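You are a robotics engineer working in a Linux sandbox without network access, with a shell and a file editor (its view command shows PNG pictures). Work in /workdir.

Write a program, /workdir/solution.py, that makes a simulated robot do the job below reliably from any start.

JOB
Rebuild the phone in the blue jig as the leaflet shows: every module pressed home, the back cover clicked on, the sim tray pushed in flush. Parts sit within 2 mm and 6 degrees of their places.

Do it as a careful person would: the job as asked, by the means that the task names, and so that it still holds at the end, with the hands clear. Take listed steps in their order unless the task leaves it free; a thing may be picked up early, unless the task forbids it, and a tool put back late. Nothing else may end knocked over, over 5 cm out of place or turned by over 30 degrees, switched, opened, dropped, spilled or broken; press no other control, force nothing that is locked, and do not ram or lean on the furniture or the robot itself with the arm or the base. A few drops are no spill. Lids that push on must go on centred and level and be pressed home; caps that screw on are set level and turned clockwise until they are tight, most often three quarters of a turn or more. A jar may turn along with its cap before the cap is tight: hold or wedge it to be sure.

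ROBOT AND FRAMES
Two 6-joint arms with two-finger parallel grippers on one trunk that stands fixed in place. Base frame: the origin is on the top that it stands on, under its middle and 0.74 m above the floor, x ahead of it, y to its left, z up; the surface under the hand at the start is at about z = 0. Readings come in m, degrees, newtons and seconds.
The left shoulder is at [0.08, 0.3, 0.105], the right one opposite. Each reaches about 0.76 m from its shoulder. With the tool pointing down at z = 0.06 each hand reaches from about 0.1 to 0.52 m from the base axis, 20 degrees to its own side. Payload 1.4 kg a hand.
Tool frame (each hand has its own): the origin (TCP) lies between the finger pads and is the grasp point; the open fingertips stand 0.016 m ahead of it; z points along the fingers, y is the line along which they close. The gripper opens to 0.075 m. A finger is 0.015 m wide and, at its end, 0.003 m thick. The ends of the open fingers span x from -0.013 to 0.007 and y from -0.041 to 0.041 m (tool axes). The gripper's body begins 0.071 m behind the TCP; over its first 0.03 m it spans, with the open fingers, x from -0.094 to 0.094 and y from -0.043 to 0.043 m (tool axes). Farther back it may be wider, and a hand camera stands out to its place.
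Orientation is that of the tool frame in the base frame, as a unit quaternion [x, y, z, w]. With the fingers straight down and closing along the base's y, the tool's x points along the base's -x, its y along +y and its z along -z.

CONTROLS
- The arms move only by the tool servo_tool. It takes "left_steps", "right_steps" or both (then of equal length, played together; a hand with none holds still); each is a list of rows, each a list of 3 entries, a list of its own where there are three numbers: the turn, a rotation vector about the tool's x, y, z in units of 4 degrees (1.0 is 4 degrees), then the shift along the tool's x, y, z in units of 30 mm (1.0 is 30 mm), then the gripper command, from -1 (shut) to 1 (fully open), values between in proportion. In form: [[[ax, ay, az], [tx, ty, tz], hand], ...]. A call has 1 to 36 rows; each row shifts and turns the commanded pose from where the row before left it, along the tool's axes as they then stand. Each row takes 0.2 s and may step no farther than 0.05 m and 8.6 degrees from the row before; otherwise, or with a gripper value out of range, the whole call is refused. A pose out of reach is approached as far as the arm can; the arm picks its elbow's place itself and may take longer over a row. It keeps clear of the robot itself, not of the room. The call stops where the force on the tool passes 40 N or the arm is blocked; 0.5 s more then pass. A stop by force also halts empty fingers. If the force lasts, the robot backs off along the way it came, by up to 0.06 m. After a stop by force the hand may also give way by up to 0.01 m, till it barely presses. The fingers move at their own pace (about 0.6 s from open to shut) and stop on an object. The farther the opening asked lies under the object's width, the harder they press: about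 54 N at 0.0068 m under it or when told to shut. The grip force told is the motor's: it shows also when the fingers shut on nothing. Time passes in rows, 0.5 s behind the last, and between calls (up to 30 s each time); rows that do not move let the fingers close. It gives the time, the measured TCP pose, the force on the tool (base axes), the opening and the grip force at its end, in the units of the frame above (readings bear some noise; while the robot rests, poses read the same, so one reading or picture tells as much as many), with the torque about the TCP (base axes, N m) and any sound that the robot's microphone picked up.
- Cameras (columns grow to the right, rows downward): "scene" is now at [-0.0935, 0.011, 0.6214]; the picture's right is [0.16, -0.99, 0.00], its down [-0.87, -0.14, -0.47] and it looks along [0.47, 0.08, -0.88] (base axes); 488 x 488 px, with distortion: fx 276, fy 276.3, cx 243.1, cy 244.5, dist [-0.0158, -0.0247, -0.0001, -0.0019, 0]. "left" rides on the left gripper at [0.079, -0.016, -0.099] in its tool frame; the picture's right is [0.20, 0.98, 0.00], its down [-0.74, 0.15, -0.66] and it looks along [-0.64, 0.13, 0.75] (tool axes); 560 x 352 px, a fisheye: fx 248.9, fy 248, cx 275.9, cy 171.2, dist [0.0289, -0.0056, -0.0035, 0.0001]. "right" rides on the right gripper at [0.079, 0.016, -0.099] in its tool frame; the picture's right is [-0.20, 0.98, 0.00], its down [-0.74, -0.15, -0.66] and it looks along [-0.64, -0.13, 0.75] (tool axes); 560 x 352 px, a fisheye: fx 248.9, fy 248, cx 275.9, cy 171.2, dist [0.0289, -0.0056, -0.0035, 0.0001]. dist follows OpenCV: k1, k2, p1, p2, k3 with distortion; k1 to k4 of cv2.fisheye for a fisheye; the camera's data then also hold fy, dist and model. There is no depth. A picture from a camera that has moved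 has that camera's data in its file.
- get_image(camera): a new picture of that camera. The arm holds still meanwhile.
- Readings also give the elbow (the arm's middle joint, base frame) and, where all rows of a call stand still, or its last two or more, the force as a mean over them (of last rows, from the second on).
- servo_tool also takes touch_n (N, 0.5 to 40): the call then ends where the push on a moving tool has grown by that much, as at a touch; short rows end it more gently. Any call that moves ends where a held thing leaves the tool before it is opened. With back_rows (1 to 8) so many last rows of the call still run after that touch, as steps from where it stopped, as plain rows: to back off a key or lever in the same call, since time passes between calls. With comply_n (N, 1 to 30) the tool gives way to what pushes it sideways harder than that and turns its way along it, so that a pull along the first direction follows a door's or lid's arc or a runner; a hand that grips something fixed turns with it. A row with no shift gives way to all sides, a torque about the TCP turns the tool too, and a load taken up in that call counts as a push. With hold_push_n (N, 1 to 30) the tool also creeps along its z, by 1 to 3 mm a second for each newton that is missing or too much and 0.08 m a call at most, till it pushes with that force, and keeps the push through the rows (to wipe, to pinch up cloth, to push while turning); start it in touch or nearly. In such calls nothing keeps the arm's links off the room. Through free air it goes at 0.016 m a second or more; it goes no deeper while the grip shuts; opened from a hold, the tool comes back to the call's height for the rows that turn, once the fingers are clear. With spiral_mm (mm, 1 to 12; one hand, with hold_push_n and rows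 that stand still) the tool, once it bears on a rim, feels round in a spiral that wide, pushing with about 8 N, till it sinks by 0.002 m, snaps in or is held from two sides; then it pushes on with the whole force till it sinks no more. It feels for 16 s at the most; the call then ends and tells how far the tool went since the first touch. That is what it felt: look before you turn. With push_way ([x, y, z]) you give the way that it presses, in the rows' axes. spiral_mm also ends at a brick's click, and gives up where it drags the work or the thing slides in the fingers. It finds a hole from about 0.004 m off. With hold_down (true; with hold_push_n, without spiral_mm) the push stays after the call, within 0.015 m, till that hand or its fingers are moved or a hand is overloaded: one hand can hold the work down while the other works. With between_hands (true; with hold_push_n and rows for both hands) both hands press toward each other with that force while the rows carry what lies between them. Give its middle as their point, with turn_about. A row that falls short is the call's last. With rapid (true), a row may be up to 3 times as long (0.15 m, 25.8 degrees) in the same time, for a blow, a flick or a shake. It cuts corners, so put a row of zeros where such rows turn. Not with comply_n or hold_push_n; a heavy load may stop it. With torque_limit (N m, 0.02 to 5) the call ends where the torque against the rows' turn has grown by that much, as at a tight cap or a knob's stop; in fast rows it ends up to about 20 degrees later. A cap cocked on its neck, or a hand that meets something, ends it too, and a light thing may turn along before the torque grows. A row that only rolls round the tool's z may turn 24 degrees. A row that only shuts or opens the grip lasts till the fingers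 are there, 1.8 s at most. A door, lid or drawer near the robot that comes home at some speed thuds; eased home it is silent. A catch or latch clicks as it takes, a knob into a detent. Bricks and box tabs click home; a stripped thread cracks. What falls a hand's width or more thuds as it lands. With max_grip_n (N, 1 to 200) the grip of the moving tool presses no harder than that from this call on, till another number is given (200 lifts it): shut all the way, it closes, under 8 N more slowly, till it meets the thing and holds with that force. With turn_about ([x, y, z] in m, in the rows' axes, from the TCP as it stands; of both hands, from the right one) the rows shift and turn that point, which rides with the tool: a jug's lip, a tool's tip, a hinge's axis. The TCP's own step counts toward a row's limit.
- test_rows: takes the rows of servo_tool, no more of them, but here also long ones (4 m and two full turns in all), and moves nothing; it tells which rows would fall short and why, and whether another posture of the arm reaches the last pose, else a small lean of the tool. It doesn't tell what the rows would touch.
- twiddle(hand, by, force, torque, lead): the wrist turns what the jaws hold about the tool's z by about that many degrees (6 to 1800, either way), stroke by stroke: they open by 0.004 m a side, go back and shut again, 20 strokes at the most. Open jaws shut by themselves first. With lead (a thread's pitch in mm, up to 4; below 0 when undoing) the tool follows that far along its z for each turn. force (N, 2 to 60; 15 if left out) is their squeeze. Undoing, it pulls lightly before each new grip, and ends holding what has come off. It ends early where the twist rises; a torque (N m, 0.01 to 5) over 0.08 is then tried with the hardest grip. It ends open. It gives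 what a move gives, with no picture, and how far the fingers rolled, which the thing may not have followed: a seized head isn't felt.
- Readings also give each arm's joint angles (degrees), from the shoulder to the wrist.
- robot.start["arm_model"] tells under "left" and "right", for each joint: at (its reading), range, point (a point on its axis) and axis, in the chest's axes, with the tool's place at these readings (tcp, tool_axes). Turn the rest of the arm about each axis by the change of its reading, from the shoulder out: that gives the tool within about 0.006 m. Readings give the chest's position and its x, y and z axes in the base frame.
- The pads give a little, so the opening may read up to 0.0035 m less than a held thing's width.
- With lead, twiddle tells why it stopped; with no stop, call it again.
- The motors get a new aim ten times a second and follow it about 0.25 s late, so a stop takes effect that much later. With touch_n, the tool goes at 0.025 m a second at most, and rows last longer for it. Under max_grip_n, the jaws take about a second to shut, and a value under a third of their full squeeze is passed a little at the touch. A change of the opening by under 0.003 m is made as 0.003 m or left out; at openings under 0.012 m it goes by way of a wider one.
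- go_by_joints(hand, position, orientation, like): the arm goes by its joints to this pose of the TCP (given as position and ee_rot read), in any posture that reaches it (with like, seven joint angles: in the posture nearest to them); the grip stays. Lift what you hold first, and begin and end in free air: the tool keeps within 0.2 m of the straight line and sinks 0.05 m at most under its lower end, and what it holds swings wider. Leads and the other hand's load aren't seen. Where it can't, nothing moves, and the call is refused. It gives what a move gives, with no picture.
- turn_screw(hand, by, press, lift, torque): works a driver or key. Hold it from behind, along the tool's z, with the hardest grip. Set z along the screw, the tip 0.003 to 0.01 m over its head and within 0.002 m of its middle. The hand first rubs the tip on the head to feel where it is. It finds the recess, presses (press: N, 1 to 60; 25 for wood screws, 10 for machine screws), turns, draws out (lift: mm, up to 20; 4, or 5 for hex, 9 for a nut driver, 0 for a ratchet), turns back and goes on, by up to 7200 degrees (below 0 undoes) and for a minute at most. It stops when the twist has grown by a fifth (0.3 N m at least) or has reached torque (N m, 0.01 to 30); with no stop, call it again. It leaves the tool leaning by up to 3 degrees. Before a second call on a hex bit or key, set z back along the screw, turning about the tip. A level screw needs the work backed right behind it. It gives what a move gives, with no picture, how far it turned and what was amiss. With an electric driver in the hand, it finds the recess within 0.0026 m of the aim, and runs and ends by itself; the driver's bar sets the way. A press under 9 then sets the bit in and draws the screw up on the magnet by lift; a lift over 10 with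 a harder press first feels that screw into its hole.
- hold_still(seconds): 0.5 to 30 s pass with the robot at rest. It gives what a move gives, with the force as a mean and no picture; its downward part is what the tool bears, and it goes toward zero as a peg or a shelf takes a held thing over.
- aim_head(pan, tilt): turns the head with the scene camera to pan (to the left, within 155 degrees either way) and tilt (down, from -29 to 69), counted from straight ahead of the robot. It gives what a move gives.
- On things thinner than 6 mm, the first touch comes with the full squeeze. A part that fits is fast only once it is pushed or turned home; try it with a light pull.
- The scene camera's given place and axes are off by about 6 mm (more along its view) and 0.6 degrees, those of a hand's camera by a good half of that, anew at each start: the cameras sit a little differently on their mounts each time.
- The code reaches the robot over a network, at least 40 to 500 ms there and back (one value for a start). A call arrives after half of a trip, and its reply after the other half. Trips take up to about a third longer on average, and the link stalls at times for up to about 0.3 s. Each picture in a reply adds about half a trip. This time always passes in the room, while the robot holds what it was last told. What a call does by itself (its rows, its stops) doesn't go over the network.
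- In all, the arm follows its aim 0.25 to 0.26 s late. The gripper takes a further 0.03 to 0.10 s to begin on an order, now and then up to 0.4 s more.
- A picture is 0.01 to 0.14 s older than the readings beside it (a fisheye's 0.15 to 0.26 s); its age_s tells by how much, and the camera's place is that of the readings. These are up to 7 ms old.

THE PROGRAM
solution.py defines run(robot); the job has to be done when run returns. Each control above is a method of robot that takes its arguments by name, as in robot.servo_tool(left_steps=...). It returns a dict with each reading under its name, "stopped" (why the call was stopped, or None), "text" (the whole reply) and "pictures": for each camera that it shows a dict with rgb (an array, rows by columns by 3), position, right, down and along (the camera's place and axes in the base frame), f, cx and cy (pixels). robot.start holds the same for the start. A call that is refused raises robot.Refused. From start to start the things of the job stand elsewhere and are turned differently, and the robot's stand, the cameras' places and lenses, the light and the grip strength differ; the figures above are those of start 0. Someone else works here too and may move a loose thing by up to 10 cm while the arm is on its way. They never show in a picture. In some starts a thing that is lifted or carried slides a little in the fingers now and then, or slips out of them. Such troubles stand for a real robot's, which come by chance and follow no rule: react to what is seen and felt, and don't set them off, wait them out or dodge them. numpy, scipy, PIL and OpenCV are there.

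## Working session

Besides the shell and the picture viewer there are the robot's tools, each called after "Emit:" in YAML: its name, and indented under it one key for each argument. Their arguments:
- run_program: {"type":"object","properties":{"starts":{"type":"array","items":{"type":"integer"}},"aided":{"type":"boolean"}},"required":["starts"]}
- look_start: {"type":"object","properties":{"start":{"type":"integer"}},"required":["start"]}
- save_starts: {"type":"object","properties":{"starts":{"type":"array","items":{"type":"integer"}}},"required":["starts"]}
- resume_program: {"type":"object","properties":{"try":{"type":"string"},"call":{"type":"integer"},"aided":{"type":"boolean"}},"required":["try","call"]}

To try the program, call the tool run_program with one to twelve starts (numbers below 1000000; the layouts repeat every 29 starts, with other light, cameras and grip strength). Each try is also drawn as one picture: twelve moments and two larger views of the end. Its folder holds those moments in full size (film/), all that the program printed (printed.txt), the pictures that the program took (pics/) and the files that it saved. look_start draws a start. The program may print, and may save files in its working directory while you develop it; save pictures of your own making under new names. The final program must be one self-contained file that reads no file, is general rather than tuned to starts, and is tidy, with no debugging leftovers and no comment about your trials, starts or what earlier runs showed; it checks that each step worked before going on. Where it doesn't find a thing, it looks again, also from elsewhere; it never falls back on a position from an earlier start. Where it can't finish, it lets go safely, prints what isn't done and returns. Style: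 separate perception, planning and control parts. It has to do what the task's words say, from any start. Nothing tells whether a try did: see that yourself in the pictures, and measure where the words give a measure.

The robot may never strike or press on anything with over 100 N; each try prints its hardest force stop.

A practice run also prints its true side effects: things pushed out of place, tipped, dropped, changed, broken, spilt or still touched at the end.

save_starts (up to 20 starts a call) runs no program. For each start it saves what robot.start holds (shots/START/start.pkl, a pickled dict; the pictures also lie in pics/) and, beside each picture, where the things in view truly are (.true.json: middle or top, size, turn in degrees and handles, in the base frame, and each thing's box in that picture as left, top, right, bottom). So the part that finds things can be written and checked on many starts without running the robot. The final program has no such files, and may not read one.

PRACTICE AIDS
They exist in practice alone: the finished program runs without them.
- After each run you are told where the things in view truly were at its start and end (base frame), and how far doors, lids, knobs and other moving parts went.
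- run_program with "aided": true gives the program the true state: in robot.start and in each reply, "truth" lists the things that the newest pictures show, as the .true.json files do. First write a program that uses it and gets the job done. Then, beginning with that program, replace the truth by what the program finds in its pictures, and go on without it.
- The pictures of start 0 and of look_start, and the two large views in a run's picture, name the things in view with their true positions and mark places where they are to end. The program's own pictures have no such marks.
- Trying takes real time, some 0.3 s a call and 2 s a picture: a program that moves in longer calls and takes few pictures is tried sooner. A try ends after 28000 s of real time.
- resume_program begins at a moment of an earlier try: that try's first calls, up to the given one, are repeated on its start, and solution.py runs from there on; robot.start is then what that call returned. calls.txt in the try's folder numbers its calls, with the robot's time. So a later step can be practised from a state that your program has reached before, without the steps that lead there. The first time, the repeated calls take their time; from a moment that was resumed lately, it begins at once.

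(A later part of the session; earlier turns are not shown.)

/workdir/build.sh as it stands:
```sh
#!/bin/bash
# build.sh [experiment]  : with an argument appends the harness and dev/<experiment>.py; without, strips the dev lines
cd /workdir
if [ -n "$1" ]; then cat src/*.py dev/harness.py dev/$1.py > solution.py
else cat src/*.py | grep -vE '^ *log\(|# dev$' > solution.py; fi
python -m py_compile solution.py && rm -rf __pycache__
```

```bash
cd /workdir && grep -E "RESULT|TROUBLE|DROP|^NOTE|TURN|STOPPED|== @.*(turn_over|pick|find|recover|stop_over)" runs/035_start48/log.txt | sed -e 's/array//g' -e 's/  */ /g' | cut -c1-230 | head -150
```

```text
== @4 pick port board right yaw 0 pitch 0 cost 0.0 wall 14
RESULT port board (([218., -37., 27.]), 0.0, 0, ([25., 30.])) (([218., 20., 26.]), 0.0, 0, ([22., 30.]))
== @44 pick main board left yaw 0 pitch -15 cost 12.0 wall 78
RESULT main board (([218., 49., 29.]), 0.0, 0, ([28., 31.])) (([218., 20., 26.]), 0.0, 0, ([22., 30.]))
== @83 pick radio shield left yaw 0 pitch 0 cost 0.0 wall 152
DROP radio shield tumbled [238.64 67.4 82.48]
TROUBLE radio shield injected drop
== @99 recover radio shield wall 180
NOTE radio shield radio shield [239. 67. 1.] 0 tilt 0 TRUE (([229., 156., 8.]), -175.0, 180, ([6., 9.]))
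== @103 find radio shield wall 189
NOTE radio shield board rest [230. 156. 8.] 0 tilt 180 TRUE (([229., 156., 8.]), -175.0, 180, ([6., 9.]))
== @110 turn_over radio shield wall 235
TURN left 3 [ 6.08 -0. -0.91 0. 40. -0. ] 0.7729522549053973 tip [360. 170. 22.76] [ 0. -0.77 -0.64] tilt 90.0
== @111 pick radio shield left yaw -0 pitch 40 cost 6.0 wall 241
NOTE radio shield radio shield [359. 169. 29.] -90 tilt 89 TRUE (([358., 169., 20.]), -86.0, 91, ([11., 28.]))
== @159 find radio shield wall 314
NOTE radio shield radio shield [359. 170. 8.] -80 tilt 90 TRUE (([358., 169., 9.]), -80.0, 90, ([ 0., 17.]))
== @169 turn_over radio shield wall 355
TURN left 3 [ 5. 0. 1.4 -127.28 0. -127.28] 12.0 tip [360. 150. 22.76] [-0. -0.77 -0.64] tilt 40.000000000000014
== @170 pick radio shield left yaw 180 pitch -90 cost 3.9 wall 358
NOTE radio shield radio shield [360. 154. 26.] -90 tilt 40 TRUE (([360., 154., 30.]), -90.0, 40, ([23., 37.]))
== @187 find radio shield wall 383
NOTE radio shield radio shield [380. 151. 2.] 0 tilt 180 TRUE (([380., 150., 2.]), 7.0, 180, ([0., 3.]))
== @224 turn_over radio shield wall 609
TURN left 3 [ 4.51 0. 0.9 -31.26 0. -177.27] 1.142120475277927 tip [360. 170. 22.76] [-0. -0.77 -0.64] tilt 110.0
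== @225 pick radio shield left yaw 180 pitch -20 cost 5.0 wall 615
NOTE radio shield radio shield [360. 168. 27.] -90 tilt 110 TRUE (([361., 168., 30.]), 91.0, 110, ([22., 39.]))
== @245 find radio shield wall 653
NOTE radio shield radio shield [361. 158. 1.] 0 tilt 180 TRUE (([361., 157., 2.]), 91.0, 180, ([0., 3.]))
== @282 turn_over radio shield wall 851
TURN left 2 [ -0. -4.51 0.79 15.69 -15.69 89. ] 1.031319282683755 tip [360. 170. 22.76] [-0. -0.77 -0.64] tilt 110.0
== @283 pick radio shield left yaw 90 pitch -20 cost 5.0 wall 857
NOTE radio shield radio shield [360. 169. 27.] 0 tilt 110 TRUE (([361., 169., 31.]), -179.0, 111, ([24., 38.]))
== @326 find radio shield wall 916
NOTE radio shield radio shield [361. 160. 1.] 0 tilt 180 TRUE (([361., 159., 2.]), -178.0, 180, ([0., 3.]))
TROUBLE radio shield the radio shield does not come to lie face up
== @372 recover radio shield wall 1284
== @374 find radio shield wall 1306
NOTE radio shield radio shield [361. 160. 2.] 0 tilt 180 TRUE (([361., 159., 2.]), -178.0, 180, ([0., 3.]))
== @410 turn_over radio shield wall 1597
TURN left 2 [ 0. 3.68 -0.87 -31.3 31.3 85.99] 0.8192882885016282 tip [300. 90. 22.76] [-0.38 -0.66 -0.64] tilt 90.00000000000001
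== @411 pick radio shield left yaw 90 pitch 40 cost 8.0 wall 1608
TROUBLE radio shield something is in the left hand's way
== @417 recover radio shield wall 1624
== @420 find radio shield wall 1633
NOTE radio shield radio shield [361. 160. 2.] 0 tilt 180 TRUE (([361., 159., 2.]), -178.0, 180, ([0., 3.]))
== @468 turn_over radio shield wall 2058
TURN left 2 [ 0. 3.68 -0.88 -31.3 31.3 85.99] 0.8011512947847415 tip [300. 90. 22.76] [-0.38 -0.66 -0.64] tilt 90.00000000000001
== @469 pick radio shield left yaw 90 pitch 40 cost 4.0 wall 2069
TROUBLE radio shield the fingers missed the radio shield
STOPPED the radio shield is still not in after 4 attempts
RESULT radio shield (([361., 159., 2.]), -178.0, 180, ([0., 3.])) None
== @517 pick shield plate left yaw 0 pitch 0 cost 0.0 wall 2117
DROP shield plate 4 6 [206.92 48.18 47.03]
TROUBLE shield plate injected drop
== @537 recover shield plate wall 2137
NOTE shield plate shield plate [206. 48. 2.] 0 tilt 0 TRUE (([204., 98., 17.]), 0.0, 68, ([ 6., 28.]))
== @543 find shield plate wall 2147
NOTE shield plate jig [202. 81. 4.] 91 tilt 7 TRUE (([204., 98., 17.]), 0.0, 68, ([ 6., 28.]))
== @552 stop_over shield plate wall 2212
== @563 turn_over shield plate wall 2235
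TROUBLE shield plate no hand can take the shield plate where it lies
== @563 recover shield plate wall 2236
== @565 find shield plate wall 2241
NOTE shield plate shield plate [418. 89. 2.] 0 tilt 180 TRUE (([204., 98., 17.]), 0.0, 68, ([ 6., 28.]))
== @604 turn_over shield plate wall 2440
TURN left 2 [ 0. -8.73 -0.73 31.3 -31.3 85.99] 0.9559445373571229 tip [400. 210. 22.76] [-0. -0.77 -0.64] tilt 90.00000000000001
== @605 pick shield plate left yaw 90 pitch -40 cost 12.0 wall 2445
TROUBLE shield plate the shield plate is not where it was
== @610 recover shield plate wall 2453
== @613 find shield plate wall 2460
NOTE shield plate shield plate [447. 41. 2.] 0 tilt 180 TRUE (([204., 98., 17.]), 0.0, 68, ([ 6., 28.]))
== @670 turn_over shield plate wall 2709
TROUBLE shield plate no hand can take the shield plate where it lies
STOPPED the shield plate is still not in after 4 attempts
RESULT shield plate (([204., 98., 17.]), 0.0, 68, ([ 6., 28.])) None
== @672 pick earpiece left yaw 0 pitch 0 cost 0.0 wall 2719
RESULT earpiece (([201., 75., 28.]), 1.0, 0, ([25., 31.])) (([218., 20., 26.]), 0.0, 0, ([22., 30.]))
== @718 pick small camera left yaw 0 pitch 0 cost 0.0 wall 2777
RESULT small camera (([220., 75., 28.]), 0.0, 0, ([25., 32.])) (([218., 20., 26.]), 0.0, 0, ([22., 30.]))
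== @748 pick large camera left yaw 0 pitch 0 cost 0.0 wall 2817
DROP large camera tumbled [235.05 85.53 82.25]
TROUBLE large camera injected drop
== @761 recover large camera wall 2840
NOTE large camera large camera [235. 85. 4.] 0 tilt 0 TRUE (([174., 136., 4.]), -155.0, 180, ([0., 8.]))
== @767 find large camera wall 2849
NOTE large camera large camera [173. 136. 4.] 0 tilt 180 TRUE (([174., 136., 4.]), -155.0, 180, ([0., 8.]))
== @782 turn_over large camera wall 2927
TURN left 3 [ -3.68 -0. 4.17 0. -40. -0. ] 5.853090057095995 tip [420. 170. 22.76] [-0. -0.77 -0.64] tilt 90.00000000000001
== @791 pick large camera left yaw 0 pitch -40 cost 10.0 wall 2940
NOTE large camera large camera [421. 175. 26.] 91 tilt 90 TRUE (([423., 175., 31.]), -89.0, 91, ([24., 37.]))
== @838 find large camera wall 2990
NOTE large camera large camera [423. 176. 6.] 3 tilt 90 TRUE (([423., 175., 7.]), -89.0, 90, ([ 0., 13.]))
== @845 turn_over large camera wall 3017
TURN left 2 [ -0. -3.36 7.06 54.34 -54.34 77.6 ] 9.85 tip [420. 170. 22.76] [-0. -0.77 -0.64] tilt 59.999999999999986
== @846 pick large camera left yaw 90 pitch -70 cost 8.4 wall 3021
NOTE large camera large camera [419. 175. 24.] 0 tilt 60 TRUE (([420., 173., 29.]), -90.0, 60, ([21., 36.]))
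== @859 find large camera wall 3039
NOTE large camera large camera [420. 182. 4.] 1 tilt 0 TRUE (([421., 182., 4.]), -90.0, 0, ([0., 8.]))
== @870 pick large camera left yaw 0 pitch 20 cost 24.4 wall 3077
TROUBLE large camera the large camera does not go home
== @923 recover large camera wall 3162
== @925 find large camera wall 3168
NOTE large camera jig [236. 75. 29.] -179 tilt 0 TRUE (([237., 74., 30.]), -90.0, 0, ([26., 33.]))
RESULT large camera (([237., 74., 28.]), -90.0, 0, ([25., 32.])) (([218., 20., 26.]), 0.0, 0, ([22., 30.]))
== @950 pick loudspeaker right yaw 0 pitch 0 cost 0.0 wall 3224
RESULT loudspeaker (([204., -24., 28.]), 0.0, 0, ([25., 31.])) (([218., 20., 26.]), 0.0, 0, ([22., 30.]))
== @990 pick vibration motor right yaw 0 pitch 0 cost 0.0 wall 3275
RESULT vibration motor (([224., -23., 28.]), 0.0, 0, ([25., 31.])) (([218., 20., 26.]), 0.0, 0, ([22., 30.]))
== @1040 pick battery right yaw 90 pitch 0 cost 0.0 wall 3348
RESULT battery (([212., 7., 28.]), 0.0, 0, ([25., 31.])) (([218., 20., 26.]), 0.0, 0, ([22., 30.]))
== @1077 pick link strip right yaw 90 pitch 0 cost 0.1 wall 3402
DROP link strip tumbled [257.77 -65.63 81.95]
TROUBLE link strip injected drop
== @1090 recover link strip wall 3429
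NOTE link strip link strip [258. -67. 2.] 0 tilt 0 TRUE (([265., -60., 8.]), 9.0, 15, ([ 0., 17.]))
== @1094 find link strip wall 3437
NOTE link strip jig [265. -60. 8.] 8 tilt 14 TRUE (([265., -60., 8.]), 9.0, 15, ([ 0., 17.]))
== @1102 pick link strip right yaw 90 pitch 0 cost 10.0 wall 3467
RESULT link strip (([240., 2., 30.]), 0.0, 0, ([27., 32.])) (([218., 20., 26.]), 0.0, 0, ([22., 30.]))
== @1162 pick back cover left yaw -90 pitch 0 cost 2.7 wall 3550
RESULT back cover (([218., 20., 31.]), 0.0, 0, ([28., 35.])) (([218., 20., 26.]), 0.0, 0, ([22., 30.]))
== @1208 pick sim tray left yaw 0 pitch 25 cost 4.0 wall 3629
DROP sim tray 5 6 [147.57 47.8 45.18]
TROUBLE sim tray injected drop
== @1220 recover sim tray wall 3650
NOTE sim tray sim tray [148. 47. 1.] 0 tilt 0 TRUE (([135., 72., 1.]), 41.0, 180, ([0., 2.]))
== @1226 find sim tray wall 3660
NOTE sim tray sim tray [134. 71. 1.] 0 tilt 180 TRUE (([135., 72., 1.]), 41.0, 180, ([0., 2.]))
== @1236 turn_over sim tray wall 3706
TURN left 4 [ 4.37 0. 0.72 -15.69 0. 179.32] 0.15630566847553862 tip [340. -70. 33.81] [ 0. -0.82 -0.57] tilt 115.0
== @1237 pick sim tray left yaw -180 pitch 10 cost 3.0 wall 3711
NOTE sim tray sim tray [340. -69. 30.] 90 tilt 114 TRUE (([340., -70., 26.]), 90.0, 115, ([12., 40.]))
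== @1285 find sim tray wall 3771
NOTE sim tray sim tray [341. -82. 1.] 0 tilt 180 TRUE (([340., -82., 1.]), 90.0, 180, ([0., 2.]))
== @1293 turn_over sim tray wall 3800
TURN right 4 [ 4.59 0. -0.24 -31.26 -0. 177.27] 0.005098330314168287 tip [320. 50. 33.81] [ 0. 0.82 -0.57] tilt 105.00000000000003
== @1294 pick sim tray right yaw -180 pitch 20 cost 5.5 wall 3805
NOTE sim tray sim tray [320. 49. 29.] -90 tilt 105 TRUE (([320., 49., 25.]), -91.0, 106, ([10., 40.]))
== @1324 find sim tray wall 3842
NOTE sim tray sim tray [320. 63. 1.] 0 tilt 180 TRUE (([321., 63., 1.]), -91.0, 180, ([0., 2.]))
== @1332 turn_over sim tray wall 3878
TURN left 3 [ 1.25 4.51 -0.18 -15.69 -15.69 -89. ] 0.06596696758952536 tip [440. 190. 22.76] [-0. -0.77 -0.64] tilt 110.0
== @1333 pick sim tray left yaw -90 pitch -20 cost 5.0 wall 3883
TROUBLE sim tray the fingers missed the sim tray
== @1376 recover sim tray wall 3924
== @1379 find sim tray wall 3930
NOTE sim tray sim tray [322. 61. 1.] 0 tilt 180 TRUE (([323., 61., 1.]), -91.0, 180, ([0., 2.]))
== @1385 turn_over sim tray wall 3957
TURN left 4 [ 4.59 -0. -0.22 0. -20. 0. ] 0.017074834519170246 tip [440. 190. 33.81] [-0. -0.82 -0.57] tilt 105.00000000000003
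```

```bash
cd /workdir && cat dev/exp12.py && cp -r src dev/src_1000 && ./build.sh exp12 && ls dev/resume.txt
```

```text
def main(robot):
    job = Job(robot); instrument(job, robot); restored = restore(job, robot)
    first = LEAFLET_ORDER.index(next(p for p in LEAFLET_ORDER if p.name.startswith(RESUME[2].replace('_', ' ')))) if len(RESUME) > 2 else 0
    last = LEAFLET_ORDER.index(next(p for p in LEAFLET_ORDER if p.name.startswith(RESUME[3].replace('_', ' ')))) if len(RESUME) > 3 else 12
    try:
        restored or job.begin()
        for i, part in list(enumerate(LEAFLET_ORDER))[first:last + 1]:
            if part is BACK_COVER and (i > first or not RESUME): job.inspect(LEAFLET_ORDER[:i])
            job.fit_in(part)
            job.mend(LEAFLET_ORDER[:i + 1])
            log('RESULT', part.name, true_of(robot, part.name), true_of(robot, 'phone frame'))
    except (Trouble, robot.Refused) as t:
        log('STOPPED', t); print('STOPPED', t)
    job.retire()
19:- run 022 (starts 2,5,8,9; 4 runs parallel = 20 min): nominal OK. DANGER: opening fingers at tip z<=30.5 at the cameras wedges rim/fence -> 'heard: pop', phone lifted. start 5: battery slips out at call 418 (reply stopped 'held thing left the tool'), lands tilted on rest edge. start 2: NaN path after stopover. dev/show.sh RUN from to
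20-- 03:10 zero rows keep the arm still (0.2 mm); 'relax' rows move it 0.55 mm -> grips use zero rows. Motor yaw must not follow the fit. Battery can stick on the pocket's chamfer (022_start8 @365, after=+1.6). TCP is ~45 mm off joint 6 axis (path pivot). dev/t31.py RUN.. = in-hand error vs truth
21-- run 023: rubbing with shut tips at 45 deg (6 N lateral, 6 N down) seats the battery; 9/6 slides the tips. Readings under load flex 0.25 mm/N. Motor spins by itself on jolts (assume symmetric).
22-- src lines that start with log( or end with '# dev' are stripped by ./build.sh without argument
--
```

Emit:
run_program:
  starts: [87,88,89,90,92,93,94,95,96,97,103,104]
  aided: true

```text
start 87: the program ran to its end; ended at 620 s after 515 calls; force stops 0; side effects: none; picture: runs/036_start87/film.png
truly, at the start (base frame, m): earpiece middle [0.332, 0.247, 0.017], turned -90.0 degrees; phone battery middle [0.162, -0.096, 0.017], turned -91.0 degrees; loaded sim tray middle [0.274, 0.221, 0.015], turned -90.0 degrees; main board middle [0.227, 0.279, 0.016], turned -90.0 degrees; shield plate middle [0.217, 0.221, 0.015], turned -90.0 degrees; radio shield middle [0.332, 0.209, 0.015], turned -90.0 degrees; large camera middle [0.29, 0.285, 0.018], turned -90.0 degrees; small camera middle [0.332, 0.285, 0.018], turned -90.0 degrees; port board middle [0.162, -0.162, 0.016], turned -91.0 degrees; loudspeaker middle [0.221, -0.163, 0.017], turned -91.0 degrees; link strip middle [0.268, -0.118, 0.017], turned -91.0 degrees; back cover middle [0.314, 0.092, 0.004], turned 84.0 degrees; thumb nut middle [0.378, 0.44, 0.015], turned 90.0 degrees; board rest middle [0.272, 0.249, 0.008], turned -90.0 degrees; thumb nut middle [0.318, 0.44, 0.015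], turned 90.0 degrees; beeper middle [0.262, 0.444, 0.014], turned -90.0 degrees
truly, at the end (base frame, m): loaded sim tray middle [0.203, 0.098, 0.025], turned -91.0 degrees; back cover middle [0.218, 0.07, 0.031], turned -90.0 degrees; board rest middle [0.272, 0.249, 0.008], turned -90.0 degrees; coin battery middle [0.232, 0.444, 0.016], turned -90.0 degrees; beeper middle [0.262, 0.444, 0.014], turned -90.0 degrees; thumb nut middle [0.318, 0.44, 0.015], turned 90.0 degrees; socket clamp middle [0.172, 0.458, 0.016], turned -90.0 degrees; hard disk middle [0.26, 0.52, 0.056], turned 0.0 degrees; chip rest middle [0.208, 0.49, 0.01], turned -90.0 degrees; thumb nut middle [0.378, 0.44, 0.015], turned 90.0 degrees; flash drive middle [0.224, 0.508, 0.016], turned -90.0 degrees; processor middle [0.166, 0.53, 0.017], turned -90.0 degrees; module rest middle [0.208, -0.121, 0.007], turned -91.0 degrees; open phone frame middle [0.218, 0.07, 0.026], turned -90.0 degrees; phone leaflet middle [0.515, 0.092, 0.133], turned -93.0 degrees; yellow cloth middle [0.174, -0.671, 0.003], its own corners [[-0.006, -0.517, 0.003], [0.02, -0.838, 0.003], [0.343, -0.819, 0.003], [0.317, -0.497, 0.003]], 100% lying open

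start 88: the program ran to its end; ended at 664 s after 544 calls; force stops 0; side effects: none; picture: runs/036_start88/film.png
truly, at the start (base frame, m): earpiece middle [0.404, 0.253, 0.017], turned -88.0 degrees; vibration motor middle [0.353, -0.192, 0.017], turned -74.0 degrees; phone battery middle [0.288, -0.184, 0.017], turned -74.0 degrees; loaded sim tray middle [0.347, 0.225, 0.015], turned -88.0 degrees; main board middle [0.299, 0.282, 0.016], turned -88.0 degrees; shield plate middle [0.29, 0.224, 0.015], turned -88.0 degrees; radio shield middle [0.406, 0.215, 0.015], turned -88.0 degrees; large camera middle [0.361, 0.29, 0.018], turned -88.0 degrees; small camera middle [0.403, 0.291, 0.018], turned -88.0 degrees; port board middle [0.307, -0.247, 0.016], turned -74.0 degrees; loudspeaker middle [0.364, -0.231, 0.017], turned -74.0 degrees; link strip middle [0.395, -0.174, 0.017], turned -74.0 degrees; back cover middle [0.416, 0.036, 0.004], turned -89.0 degrees; board rest middle [0.344, 0.253, 0.008], turned -88.0 degrees; thumb nut middle [0.418, 0.39, 0.015], turned 90.0 degrees; beeper middle [0.362, 0.394, 0.014], turned -90.0 degrees
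truly, at the end (base frame, m): loaded sim tray middle [0.303, 0.049, 0.025], turned -91.0 degrees; back cover middle [0.318, 0.02, 0.031], turned -90.0 degrees; socket clamp middle [0.272, 0.408, 0.016], turned -90.0 degrees; coin battery middle [0.332, 0.394, 0.016], turned -90.0 degrees; board rest middle [0.344, 0.253, 0.008], turned -88.0 degrees; beeper middle [0.362, 0.394, 0.014], turned -90.0 degrees; chip rest middle [0.308, 0.44, 0.01], turned -90.0 degrees; flash drive middle [0.324, 0.458, 0.016], turned -90.0 degrees; hard disk middle [0.36, 0.47, 0.056], turned 0.0 degrees; processor middle [0.266, 0.48, 0.017], turned -90.0 degrees; thumb nut middle [0.418, 0.39, 0.015], turned 90.0 degrees; module rest middle [0.339, -0.194, 0.007], turned -74.0 degrees; thumb nut middle [0.478, 0.39, 0.015], turned 90.0 degrees; open phone frame middle [0.318, 0.02, 0.026], turned -90.0 degrees; computer test frame middle [0.333, 0.68, 0.025], turned -90.0 degrees; heat sink middle [0.488, 0.62, 0.006], turned -90.0 degrees

start 89: the program ran to its end; ended at 676 s after 573 calls; force stops 0; side effects: none; picture: runs/036_start89/film.png
truly, at the start (base frame, m): earpiece middle [0.297, 0.223, 0.017], turned -86.0 degrees; phone battery middle [0.169, -0.181, 0.017], turned -76.0 degrees; loaded sim tray middle [0.241, 0.193, 0.015], turned -86.0 degrees; main board middle [0.19, 0.247, 0.016], turned -86.0 degrees; shield plate middle [0.184, 0.189, 0.015], turned -86.0 degrees; radio shield middle [0.299, 0.185, 0.015], turned -86.0 degrees; large camera middle [0.252, 0.258, 0.018], turned -86.0 degrees; small camera middle [0.294, 0.261, 0.018], turned -86.0 degrees; port board middle [0.187, -0.245, 0.016], turned -76.0 degrees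; loudspeaker middle [0.244, -0.23, 0.017], turned -76.0 degrees; link strip middle [0.277, -0.174, 0.017], turned -76.0 degrees; back cover middle [0.44, -0.028, 0.004], turned 59.0 degrees; thumb nut middle [0.418, 0.39, 0.015], turned 90.0 degrees; beeper middle [0.362, 0.394, 0.014], turned -90.0 degrees; coin battery middle [0.332, 0.394, 0.016], turned -90.0 degrees; thumb nut middle [0.478, 0.39, 0.015], turned 90.0 degrees
truly, at the end (base frame, m): back cover middle [0.318, 0.02, 0.031], turned -90.0 degrees; socket clamp middle [0.272, 0.408, 0.016], turned -90.0 degrees; coin battery middle [0.332, 0.394, 0.016], turned -90.0 degrees; board rest middle [0.237, 0.22, 0.008], turned -86.0 degrees; chip rest middle [0.308, 0.44, 0.01], turned -90.0 degrees; module rest middle [0.22, -0.193, 0.007], turned -76.0 degrees; beeper middle [0.362, 0.394, 0.014], turned -90.0 degrees; processor middle [0.266, 0.48, 0.017], turned -90.0 degrees; flash drive middle [0.324, 0.458, 0.016], turned -90.0 degrees; hard disk middle [0.36, 0.47, 0.056], turned 0.0 degrees; thumb nut middle [0.418, 0.39, 0.015], turned 90.0 degrees; thumb nut middle [0.478, 0.39, 0.015], turned 90.0 degrees; open phone frame middle [0.318, 0.02, 0.026], turned -90.0 degrees; computer test frame middle [0.333, 0.68, 0.025], turned -90.0 degrees; heat sink middle [0.488, 0.62, 0.006], turned -90.0 degrees; yellow cloth middle [0.274, -0.721, 0.003], its own corners [[0.094, -0.567, 0.003], [0.12, -0.888, 0.003], [0.443, -0.869, 0.003], [0.417, -0.547, 0.003]], 100% lying open

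start 90: the program ran to its end; ended at 826 s after 570 calls; force stops 0; side effects: none; picture: runs/036_start90/film.png
truly, at the start (base frame, m): earpiece middle [0.358, 0.204, 0.017], turned -82.0 degrees; vibration motor middle [0.366, -0.199, 0.017], turned -86.0 degrees; phone battery middle [0.305, -0.177, 0.017], turned -86.0 degrees; loaded sim tray middle [0.304, 0.17, 0.015], turned -82.0 degrees; main board middle [0.25, 0.221, 0.016], turned -82.0 degrees; shield plate middle [0.248, 0.163, 0.015], turned -82.0 degrees; radio shield middle [0.363, 0.166, 0.015], turned -82.0 degrees; large camera middle [0.311, 0.236, 0.018], turned -82.0 degrees; small camera middle [0.353, 0.241, 0.018], turned -82.0 degrees; port board middle [0.31, -0.243, 0.016], turned -86.0 degrees; loudspeaker middle [0.369, -0.239, 0.017], turned -86.0 degrees; link strip middle [0.412, -0.19, 0.017], turned -86.0 degrees; back cover middle [0.178, -0.081, 0.004], turned -83.0 degrees; thumb nut middle [0.418, 0.39, 0.015], turned 90.0 degrees; beeper middle [0.362, 0.394, 0.014], turned -90.0 degrees; coin battery middle [0.332, 0.394, 0.016], turned -90.0 degrees
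truly, at the end (base frame, m): loaded sim tray middle [0.303, 0.049, 0.025], turned -92.0 degrees; back cover middle [0.318, 0.02, 0.031], turned -90.0 degrees; socket clamp middle [0.272, 0.408, 0.016], turned -90.0 degrees; coin battery middle [0.332, 0.394, 0.016], turned -90.0 degrees; chip rest middle [0.308, 0.44, 0.01], turned -90.0 degrees; beeper middle [0.362, 0.394, 0.014], turned -90.0 degrees; processor middle [0.266, 0.48, 0.017], turned -90.0 degrees; flash drive middle [0.324, 0.458, 0.016], turned -90.0 degrees; hard disk middle [0.36, 0.47, 0.056], turned 0.0 degrees; board rest middle [0.298, 0.198, 0.008], turned -82.0 degrees; module rest middle [0.352, -0.198, 0.007], turned -86.0 degrees; thumb nut middle [0.418, 0.39, 0.015], turned 90.0 degrees; thumb nut middle [0.478, 0.39, 0.015], turned 90.0 degrees; open phone frame middle [0.318, 0.02, 0.026], turned -90.0 degrees; computer test frame middle [0.333, 0.68, 0.025], turned -90.0 degrees; heat sink middle [0.488, 0.62, 0.006], turned -90.0 degrees

start 92: the program ran to its end; ended at 646 s after 539 calls; force stops 0; side effects: none; picture: runs/036_start92/film.png
truly, at the start (base frame, m): earpiece middle [0.372, 0.288, 0.017], turned -108.0 degrees; vibration motor middle [0.249, -0.127, 0.017], turned -70.0 degrees; phone battery middle [0.183, -0.124, 0.017], turned -70.0 degrees; loaded sim tray middle [0.309, 0.281, 0.015], turned -108.0 degrees; main board middle [0.282, 0.35, 0.016], turned -108.0 degrees; shield plate middle [0.255, 0.298, 0.015], turned -108.0 degrees; radio shield middle [0.361, 0.252, 0.015], turned -108.0 degrees; large camera middle [0.344, 0.337, 0.018], turned -108.0 degrees; small camera middle [0.384, 0.324, 0.018], turned -108.0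 degrees; port board middle [0.207, -0.185, 0.016], turned -70.0 degrees; loudspeaker middle [0.263, -0.165, 0.017], turned -70.0 degrees; link strip middle [0.29, -0.106, 0.017], turned -70.0 degrees; back cover middle [0.424, 0.022, 0.004], turned 86.0 degrees; board rest middle [0.316, 0.308, 0.008], turned -108.0 degrees; thumb nut middle [0.418, 0.44, 0.015], turned 90.0 degrees; beeper middle [0.362, 0.444, 0.014], turned -90.0 degrees
truly, at the end (base frame, m): back cover middle [0.318, 0.07, 0.031], turned -90.0 degrees; board rest middle [0.316, 0.308, 0.008], turned -108.0 degrees; socket clamp middle [0.272, 0.458, 0.016], turned -90.0 degrees; coin battery middle [0.332, 0.444, 0.016], turned -90.0 degrees; beeper middle [0.362, 0.444, 0.014], turned -90.0 degrees; chip rest middle [0.308, 0.49, 0.01], turned -90.0 degrees; flash drive middle [0.324, 0.508, 0.016], turned -90.0 degrees; processor middle [0.266, 0.53, 0.017], turned -90.0 degrees; module rest middle [0.235, -0.13, 0.007], turned -70.0 degrees; hard disk middle [0.36, 0.52, 0.056], turned 0.0 degrees; thumb nut middle [0.418, 0.44, 0.015], turned 90.0 degrees; open phone frame middle [0.318, 0.07, 0.026], turned -90.0 degrees; thumb nut middle [0.478, 0.44, 0.015], turned 90.0 degrees; yellow cloth middle [0.274, -0.671, 0.003], its own corners [[0.094, -0.517, 0.003], [0.12, -0.838, 0.003], [0.443, -0.819, 0.003], [0.417, -0.497, 0.003]], 100% lying open; phone leaflet middle [0.588, 0.152, 0.133], turned -91.0 degrees; computer test frame middle [0.333, 0.73, 0.025], turned -90.0 degrees

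start 93: the program ran to its end; ended at 635 s after 582 calls; force stops 0; side effects: none; picture: runs/036_start93/film.png
truly, at the start (base frame, m): earpiece middle [0.29, 0.242, 0.017], turned -71.0 degrees; phone battery middle [0.139, -0.156, 0.017], turned -73.0 degrees; loaded sim tray middle [0.244, 0.198, 0.015], turned -71.0 degrees; main board middle [0.181, 0.237, 0.016], turned -71.0 degrees; shield plate middle [0.191, 0.179, 0.015], turned -71.0 degrees; radio shield middle [0.303, 0.206, 0.015], turned -71.0 degrees; large camera middle [0.238, 0.264, 0.018], turned -71.0 degrees; small camera middle [0.278, 0.278, 0.018], turned -71.0 degrees; port board middle [0.16, -0.218, 0.016], turned -73.0 degrees; loudspeaker middle [0.216, -0.201, 0.017], turned -73.0 degrees; link strip middle [0.246, -0.143, 0.017], turned -73.0 degrees; back cover middle [0.415, 0.139, 0.004], turned -83.0 degrees; thumb nut middle [0.368, 0.39, 0.015], turned 90.0 degrees; thumb nut middle [0.428, 0.39, 0.015], turned 90.0 degrees; beeper middle [0.312, 0.394, 0.014], turned -90.0 degrees; coin battery middle [0.282, 0.394, 0.016], turned -90.0 degrees
truly, at the end (base frame, m): back cover middle [0.268, 0.02, 0.031], turned -90.0 degrees; socket clamp middle [0.222, 0.408, 0.016], turned -90.0 degrees; coin battery middle [0.282, 0.394, 0.016], turned -90.0 degrees; beeper middle [0.312, 0.394, 0.014], turned -90.0 degrees; hard disk middle [0.31, 0.47, 0.056], turned 0.0 degrees; chip rest middle [0.258, 0.44, 0.01], turned -90.0 degrees; board rest middle [0.233, 0.224, 0.008], turned -71.0 degrees; flash drive middle [0.274, 0.458, 0.016], turned -90.0 degrees; thumb nut middle [0.368, 0.39, 0.015], turned 90.0 degrees; processor middle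 [0.216, 0.48, 0.017], turned -90.0 degrees; module rest middle [0.19, -0.165, 0.007], turned -73.0 degrees; thumb nut middle [0.428, 0.39, 0.015], turned 90.0 degrees; open phone frame middle [0.268, 0.02, 0.026], turned -90.0 degrees; heat sink middle [0.438, 0.62, 0.006], turned -90.0 degrees; computer test frame middle [0.283, 0.68, 0.025], turned -90.0 degrees; yellow cloth middle [0.224, -0.721, 0.003], its own corners [[0.044, -0.567, 0.003], [0.07, -0.888, 0.003], [0.393, -0.869, 0.003], [0.367, -0.547, 0.003]], 100% lying open

start 94: the program ran to its end; ended at 1101 s after 728 calls; force stops 0; side effects: none; picture: runs/036_start94/film.png
truly, at the start (base frame, m): earpiece middle [0.383, 0.307, 0.017], turned -124.0 degrees; vibration motor middle [0.369, -0.035, 0.017], turned -86.0 degrees; phone battery middle [0.308, -0.013, 0.017], turned -86.0 degrees; loaded sim tray middle [0.32, 0.318, 0.015], turned -124.0 degrees; main board middle [0.314, 0.392, 0.016], turned -124.0 degrees; shield plate middle [0.273, 0.349, 0.015], turned -124.0 degrees; radio shield middle [0.362, 0.276, 0.015], turned -124.0 degrees; large camera middle [0.369, 0.362, 0.018], turned -124.0 degrees; small camera middle [0.404, 0.339, 0.018], turned -124.0 degrees; port board middle [0.313, -0.079, 0.016], turned -86.0 degrees; loudspeaker middle [0.372, -0.075, 0.017], turned -86.0 degrees; link strip middle [0.415, -0.026, 0.017], turned -86.0 degrees; back cover middle [0.443, 0.123, 0.004], turned 54.0 degrees; board rest middle [0.334, 0.342, 0.008], turned -124.0 degrees; open phone frame middle [0.318, 0.12, 0.026], turned -90.0 degrees; thumb nut middle [0.418, 0.49, 0.015], turned 90.0 degrees
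truly, at the end (base frame, m): back cover middle [0.318, 0.12, 0.031], turned -90.0 degrees; board rest middle [0.334, 0.342, 0.008], turned -124.0 degrees; socket clamp middle [0.272, 0.508, 0.016], turned -90.0 degrees; coin battery middle [0.332, 0.494, 0.016], turned -90.0 degrees; beeper middle [0.362, 0.494, 0.014], turned -90.0 degrees; open phone frame middle [0.318, 0.12, 0.026], turned -90.0 degrees; chip rest middle [0.308, 0.54, 0.01], turned -90.0 degrees; thumb nut middle [0.418, 0.49, 0.015], turned 90.0 degrees; flash drive middle [0.324, 0.558, 0.016], turned -90.0 degrees; hard disk middle [0.36, 0.57, 0.056], turned 0.0 degrees; processor middle [0.266, 0.58, 0.017], turned -90.0 degrees; thumb nut middle [0.478, 0.49, 0.015], turned 90.0 degrees; yellow cloth middle [0.274, -0.621, 0.003], its own corners [[0.094, -0.467, 0.003], [0.12, -0.788, 0.003], [0.443, -0.769, 0.003], [0.417, -0.447, 0.003]], 100% lying open; module rest middle [0.355, -0.034, 0.007], turned -86.0 degrees; phone leaflet middle [0.627, 0.12, 0.133], turned -90.0 degrees
Trouble with the vibration motor: the vibration motor does not go home
Trouble with the vibration motor: the vibration motor does not go home
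Trouble with the vibration motor: the fingers missed the vibration motor

start 95: the program ran to its end; ended at 901 s after 662 calls; force stops 0; side effects: none; picture: runs/036_start95/film.png
truly, at the start (base frame, m): earpiece middle [0.276, 0.186, 0.017], turned -83.0 degrees; vibration motor middle [0.347, -0.177, 0.017], turned -94.0 degrees; phone battery middle [0.289, -0.147, 0.017], turned -94.0 degrees; loaded sim tray middle [0.222, 0.153, 0.015], turned -83.0 degrees; main board middle [0.168, 0.205, 0.016], turned -83.0 degrees; shield plate middle [0.165, 0.146, 0.015], turned -83.0 degrees; radio shield middle [0.281, 0.148, 0.015], turned -83.0 degrees; large camera middle [0.23, 0.218, 0.018], turned -83.0 degrees; small camera middle [0.272, 0.223, 0.018], turned -83.0 degrees; port board middle [0.285, -0.213, 0.016], turned -94.0 degrees; loudspeaker middle [0.344, -0.217, 0.017], turned -94.0 degrees; link strip middle [0.393, -0.175, 0.017], turned -94.0 degrees; back cover middle [0.126, -0.066, 0.004], turned 69.0 degrees; thumb nut middle [0.418, 0.39, 0.015], turned 90.0 degrees; beeper middle [0.362, 0.394, 0.014], turned -90.0 degrees; coin battery middle [0.332, 0.394, 0.016], turned -90.0 degrees
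truly, at the end (base frame, m): loaded sim tray middle [0.303, 0.049, 0.025], turned -91.0 degrees; back cover middle [0.318, 0.02, 0.031], turned -90.0 degrees; socket clamp middle [0.272, 0.408, 0.016], turned -90.0 degrees; coin battery middle [0.332, 0.394, 0.016], turned -90.0 degrees; beeper middle [0.362, 0.394, 0.014], turned -90.0 degrees; chip rest middle [0.308, 0.44, 0.01], turned -90.0 degrees; flash drive middle [0.324, 0.458, 0.016], turned -90.0 degrees; hard disk middle [0.36, 0.47, 0.056], turned 0.0 degrees; processor middle [0.266, 0.48, 0.017], turned -90.0 degrees; board rest middle [0.217, 0.181, 0.008], turned -83.0 degrees; thumb nut middle [0.418, 0.39, 0.015], turned 90.0 degrees; module rest middle [0.333, -0.174, 0.007], turned -94.0 degrees; thumb nut middle [0.478, 0.39, 0.015], turned 90.0 degrees; open phone frame middle [0.318, 0.02, 0.026], turned -90.0 degrees; computer test frame middle [0.333, 0.68, 0.025], turned -90.0 degrees; heat sink middle [0.488, 0.62, 0.006], turned -90.0 degrees

start 96: the program ran to its end; ended at 721 s after 560 calls; force stops 0; side effects: none; picture: runs/036_start96/film.png
truly, at the start (base frame, m): earpiece middle [0.351, 0.277, 0.017], turned -99.0 degrees; vibration motor middle [0.416, -0.094, 0.017], turned -81.0 degrees; phone battery middle [0.353, -0.078, 0.017], turned -81.0 degrees; loaded sim tray middle [0.29, 0.26, 0.015], turned -99.0 degrees; main board middle [0.252, 0.324, 0.016], turned -99.0 degrees; shield plate middle [0.234, 0.269, 0.015], turned -99.0 degrees; radio shield middle [0.346, 0.24, 0.015], turned -99.0 degrees; large camera middle [0.315, 0.321, 0.018], turned -99.0 degrees; small camera middle [0.357, 0.315, 0.018], turned -99.0 degrees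; port board middle [0.364, -0.143, 0.016], turned -81.0 degrees; loudspeaker middle [0.422, -0.134, 0.017], turned -81.0 degrees; link strip middle [0.461, -0.081, 0.017], turned -81.0 degrees; back cover middle [0.443, 0.152, 0.004], turned 4.0 degrees; board rest middle [0.292, 0.288, 0.008], turned -99.0 degrees; thumb nut middle [0.418, 0.44, 0.015], turned 90.0 degrees; beeper middle [0.362, 0.444, 0.014], turned -90.0 degrees
truly, at the end (base frame, m): loaded sim tray middle [0.303, 0.099, 0.025], turned -91.0 degrees; back cover middle [0.318, 0.07, 0.031], turned -90.0 degrees; board rest middle [0.292, 0.288, 0.008], turned -99.0 degrees; socket clamp middle [0.272, 0.458, 0.016], turned -90.0 degrees; coin battery middle [0.332, 0.444, 0.016], turned -90.0 degrees; beeper middle [0.362, 0.444, 0.014], turned -90.0 degrees; chip rest middle [0.308, 0.49, 0.01], turned -90.0 degrees; flash drive middle [0.324, 0.508, 0.016], turned -90.0 degrees; processor middle [0.266, 0.53, 0.017], turned -90.0 degrees; hard disk middle [0.36, 0.52, 0.056], turned 0.0 degrees; thumb nut middle [0.418, 0.44, 0.015], turned 90.0 degrees; open phone frame middle [0.318, 0.07, 0.026], turned -90.0 degrees; thumb nut middle [0.478, 0.44, 0.015], turned 90.0 degrees; module rest middle [0.402, -0.094, 0.007], turned -81.0 degrees; yellow cloth middle [0.274, -0.671, 0.003], its own corners [[0.094, -0.517, 0.003], [0.12, -0.838, 0.003], [0.443, -0.819, 0.003], [0.417, -0.497, 0.003]], 100% lying open; computer test frame middle [0.333, 0.73, 0.025], turned -90.0 degrees
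Trouble with the port board: the fingers missed the port board

start 97: the program ran to its end; ended at 710 s after 615 calls; force stops 0; side effects: none; picture: runs/036_start97/film.png
truly, at the start (base frame, m): earpiece middle [0.389, 0.171, 0.017], turned -103.0 degrees; vibration motor middle [0.287, -0.19, 0.017], turned -115.0 degrees; phone battery middle [0.244, -0.141, 0.017], turned -115.0 degrees; loaded sim tray middle [0.327, 0.159, 0.015], turned -103.0 degrees; main board middle [0.294, 0.226, 0.016], turned -103.0 degrees; shield plate middle [0.271, 0.172, 0.015], turned -103.0 degrees; radio shield middle [0.38, 0.134, 0.015], turned -103.0 degrees; large camera middle [0.357, 0.217, 0.018], turned -103.0 degrees; small camera middle [0.398, 0.208, 0.018], turned -103.0 degrees; port board middle [0.216, -0.201, 0.016], turned -115.0 degrees; loudspeaker middle [0.269, -0.226, 0.017], turned -115.0 degrees; link strip middle [0.331, -0.204, 0.017], turned -115.0 degrees; back cover middle [0.424, -0.008, 0.004], turned 87.0 degrees; thumb nut middle [0.418, 0.39, 0.015], turned 90.0 degrees; beeper middle [0.362, 0.394, 0.014], turned -90.0 degrees; coin battery middle [0.332, 0.394, 0.016], turned -90.0 degrees
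truly, at the end (base frame, m): back cover middle [0.318, 0.02, 0.031], turned -90.0 degrees; socket clamp middle [0.272, 0.408, 0.016], turned -90.0 degrees; coin battery middle [0.332, 0.394, 0.016], turned -90.0 degrees; chip rest middle [0.308, 0.44, 0.01], turned -90.0 degrees; beeper middle [0.362, 0.394, 0.014], turned -90.0 degrees; processor middle [0.266, 0.48, 0.017], turned -90.0 degrees; flash drive middle [0.324, 0.458, 0.016], turned -90.0 degrees; hard disk middle [0.36, 0.47, 0.056], turned 0.0 degrees; module rest middle [0.275, -0.182, 0.007], turned -115.0 degrees; board rest middle [0.331, 0.186, 0.008], turned -103.0 degrees; thumb nut middle [0.418, 0.39, 0.015], turned 90.0 degrees; thumb nut middle [0.478, 0.39, 0.015], turned 90.0 degrees; open phone frame middle [0.318, 0.02, 0.026], turned -90.0 degrees; computer test frame middle [0.333, 0.68, 0.025], turned -90.0 degrees; heat sink middle [0.488, 0.62, 0.006], turned -90.0 degrees; yellow cloth middle [0.274, -0.721, 0.003], its own corners [[0.094, -0.567, 0.003], [0.12, -0.888, 0.003], [0.443, -0.869, 0.003], [0.417, -0.547, 0.003]], 100% lying open

start 103: the program ran to its end; ended at 663 s after 574 calls; force stops 0; side effects: none; picture: runs/036_start103/film.png
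truly, at the start (base frame, m): earpiece middle [0.296, 0.277, 0.017], turned -101.0 degrees; phone battery middle [0.152, -0.062, 0.017], turned -99.0 degrees; loaded sim tray middle [0.234, 0.262, 0.015], turned -101.0 degrees; main board middle [0.199, 0.328, 0.016], turned -101.0 degrees; shield plate middle [0.178, 0.273, 0.015], turned -101.0 degrees; radio shield middle [0.289, 0.239, 0.015], turned -101.0 degrees; large camera middle [0.262, 0.322, 0.018], turned -101.0 degrees; small camera middle [0.303, 0.314, 0.018], turned -101.0 degrees; port board middle [0.143, -0.128, 0.016], turned -99.0 degrees; loudspeaker middle [0.201, -0.137, 0.017], turned -99.0 degrees; link strip middle [0.254, -0.099, 0.017], turned -99.0 degrees; back cover middle [0.112, 0.115, 0.004], turned 171.0 degrees; thumb nut middle [0.428, 0.44, 0.015], turned 90.0 degrees; thumb nut middle [0.368, 0.44, 0.015], turned 90.0 degrees; phone leaflet middle [0.522, 0.167, 0.133], turned -101.0 degrees; beeper middle [0.312, 0.444, 0.014], turned -90.0 degrees
truly, at the end (base frame, m): loaded sim tray middle [0.253, 0.099, 0.025], turned -91.0 degrees; back cover middle [0.268, 0.07, 0.031], turned -90.0 degrees; board rest middle [0.237, 0.29, 0.008], turned -101.0 degrees; socket clamp middle [0.222, 0.458, 0.016], turned -90.0 degrees; coin battery middle [0.282, 0.444, 0.016], turned -90.0 degrees; beeper middle [0.312, 0.444, 0.014], turned -90.0 degrees; chip rest middle [0.258, 0.49, 0.01], turned -90.0 degrees; thumb nut middle [0.368, 0.44, 0.015], turned 90.0 degrees; hard disk middle [0.31, 0.52, 0.056], turned 0.0 degrees; flash drive middle [0.274, 0.508, 0.016], turned -90.0 degrees; processor middle [0.216, 0.53, 0.017], turned -90.0 degrees; thumb nut middle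 [0.428, 0.44, 0.015], turned 90.0 degrees; module rest middle [0.194, -0.093, 0.007], turned -99.0 degrees; open phone frame middle [0.268, 0.07, 0.026], turned -90.0 degrees; phone leaflet middle [0.522, 0.167, 0.133], turned -101.0 degrees; yellow cloth middle [0.224, -0.671, 0.003], its own corners [[0.044, -0.517, 0.003], [0.07, -0.838, 0.003], [0.393, -0.819, 0.003], [0.367, -0.497, 0.003]], 100% lying open

start 104: the program ran to its end; ended at 555 s after 513 calls; force stops 0; side effects: none; picture: runs/036_start104/film.png
truly, at the start (base frame, m): earpiece middle [0.338, 0.333, 0.017], turned -106.0 degrees; phone battery middle [0.192, -0.087, 0.017], turned -70.0 degrees; loaded sim tray middle [0.275, 0.324, 0.015], turned -106.0 degrees; main board middle [0.246, 0.393, 0.016], turned -106.0 degrees; shield plate middle [0.22, 0.34, 0.015], turned -106.0 degrees; radio shield middle [0.328, 0.296, 0.015], turned -106.0 degrees; large camera middle [0.308, 0.381, 0.018], turned -106.0 degrees; small camera middle [0.349, 0.369, 0.018], turned -106.0 degrees; port board middle [0.215, -0.149, 0.016], turned -70.0 degrees; loudspeaker middle [0.27, -0.129, 0.017], turned -70.0 degrees; link strip middle [0.298, -0.071, 0.017], turned -70.0 degrees; back cover middle [0.381, 0.077, 0.004], turned -129.0 degrees; board rest middle [0.281, 0.351, 0.008], turned -106.0 degrees; thumb nut middle [0.368, 0.49, 0.015], turned 90.0 degrees; thumb nut middle [0.428, 0.49, 0.015], turned 90.0 degrees; open phone frame middle [0.268, 0.12, 0.026], turned -90.0 degrees
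truly, at the end (base frame, m): back cover middle [0.268, 0.12, 0.031], turned -90.0 degrees; board rest middle [0.281, 0.351, 0.008], turned -106.0 degrees; coin battery middle [0.282, 0.494, 0.016], turned -90.0 degrees; socket clamp middle [0.222, 0.508, 0.016], turned -90.0 degrees; beeper middle [0.312, 0.494, 0.014], turned -90.0 degrees; open phone frame middle [0.268, 0.12, 0.026], turned -90.0 degrees; thumb nut middle [0.368, 0.49, 0.015], turned 90.0 degrees; chip rest middle [0.258, 0.54, 0.01], turned -90.0 degrees; flash drive middle [0.274, 0.558, 0.016], turned -90.0 degrees; hard disk middle [0.31, 0.57, 0.056], turned 0.0 degrees; module rest middle [0.243, -0.095, 0.007], turned -70.0 degrees; processor middle [0.216, 0.58, 0.017], turned -90.0 degrees; thumb nut middle [0.428, 0.49, 0.015], turned 90.0 degrees; yellow cloth middle [0.224, -0.621, 0.003], its own corners [[0.044, -0.467, 0.003], [0.07, -0.788, 0.003], [0.393, -0.769, 0.003], [0.367, -0.447, 0.003]], 100% lying open; phone leaflet middle [0.568, 0.089, 0.133], turned -89.0 degrees
```

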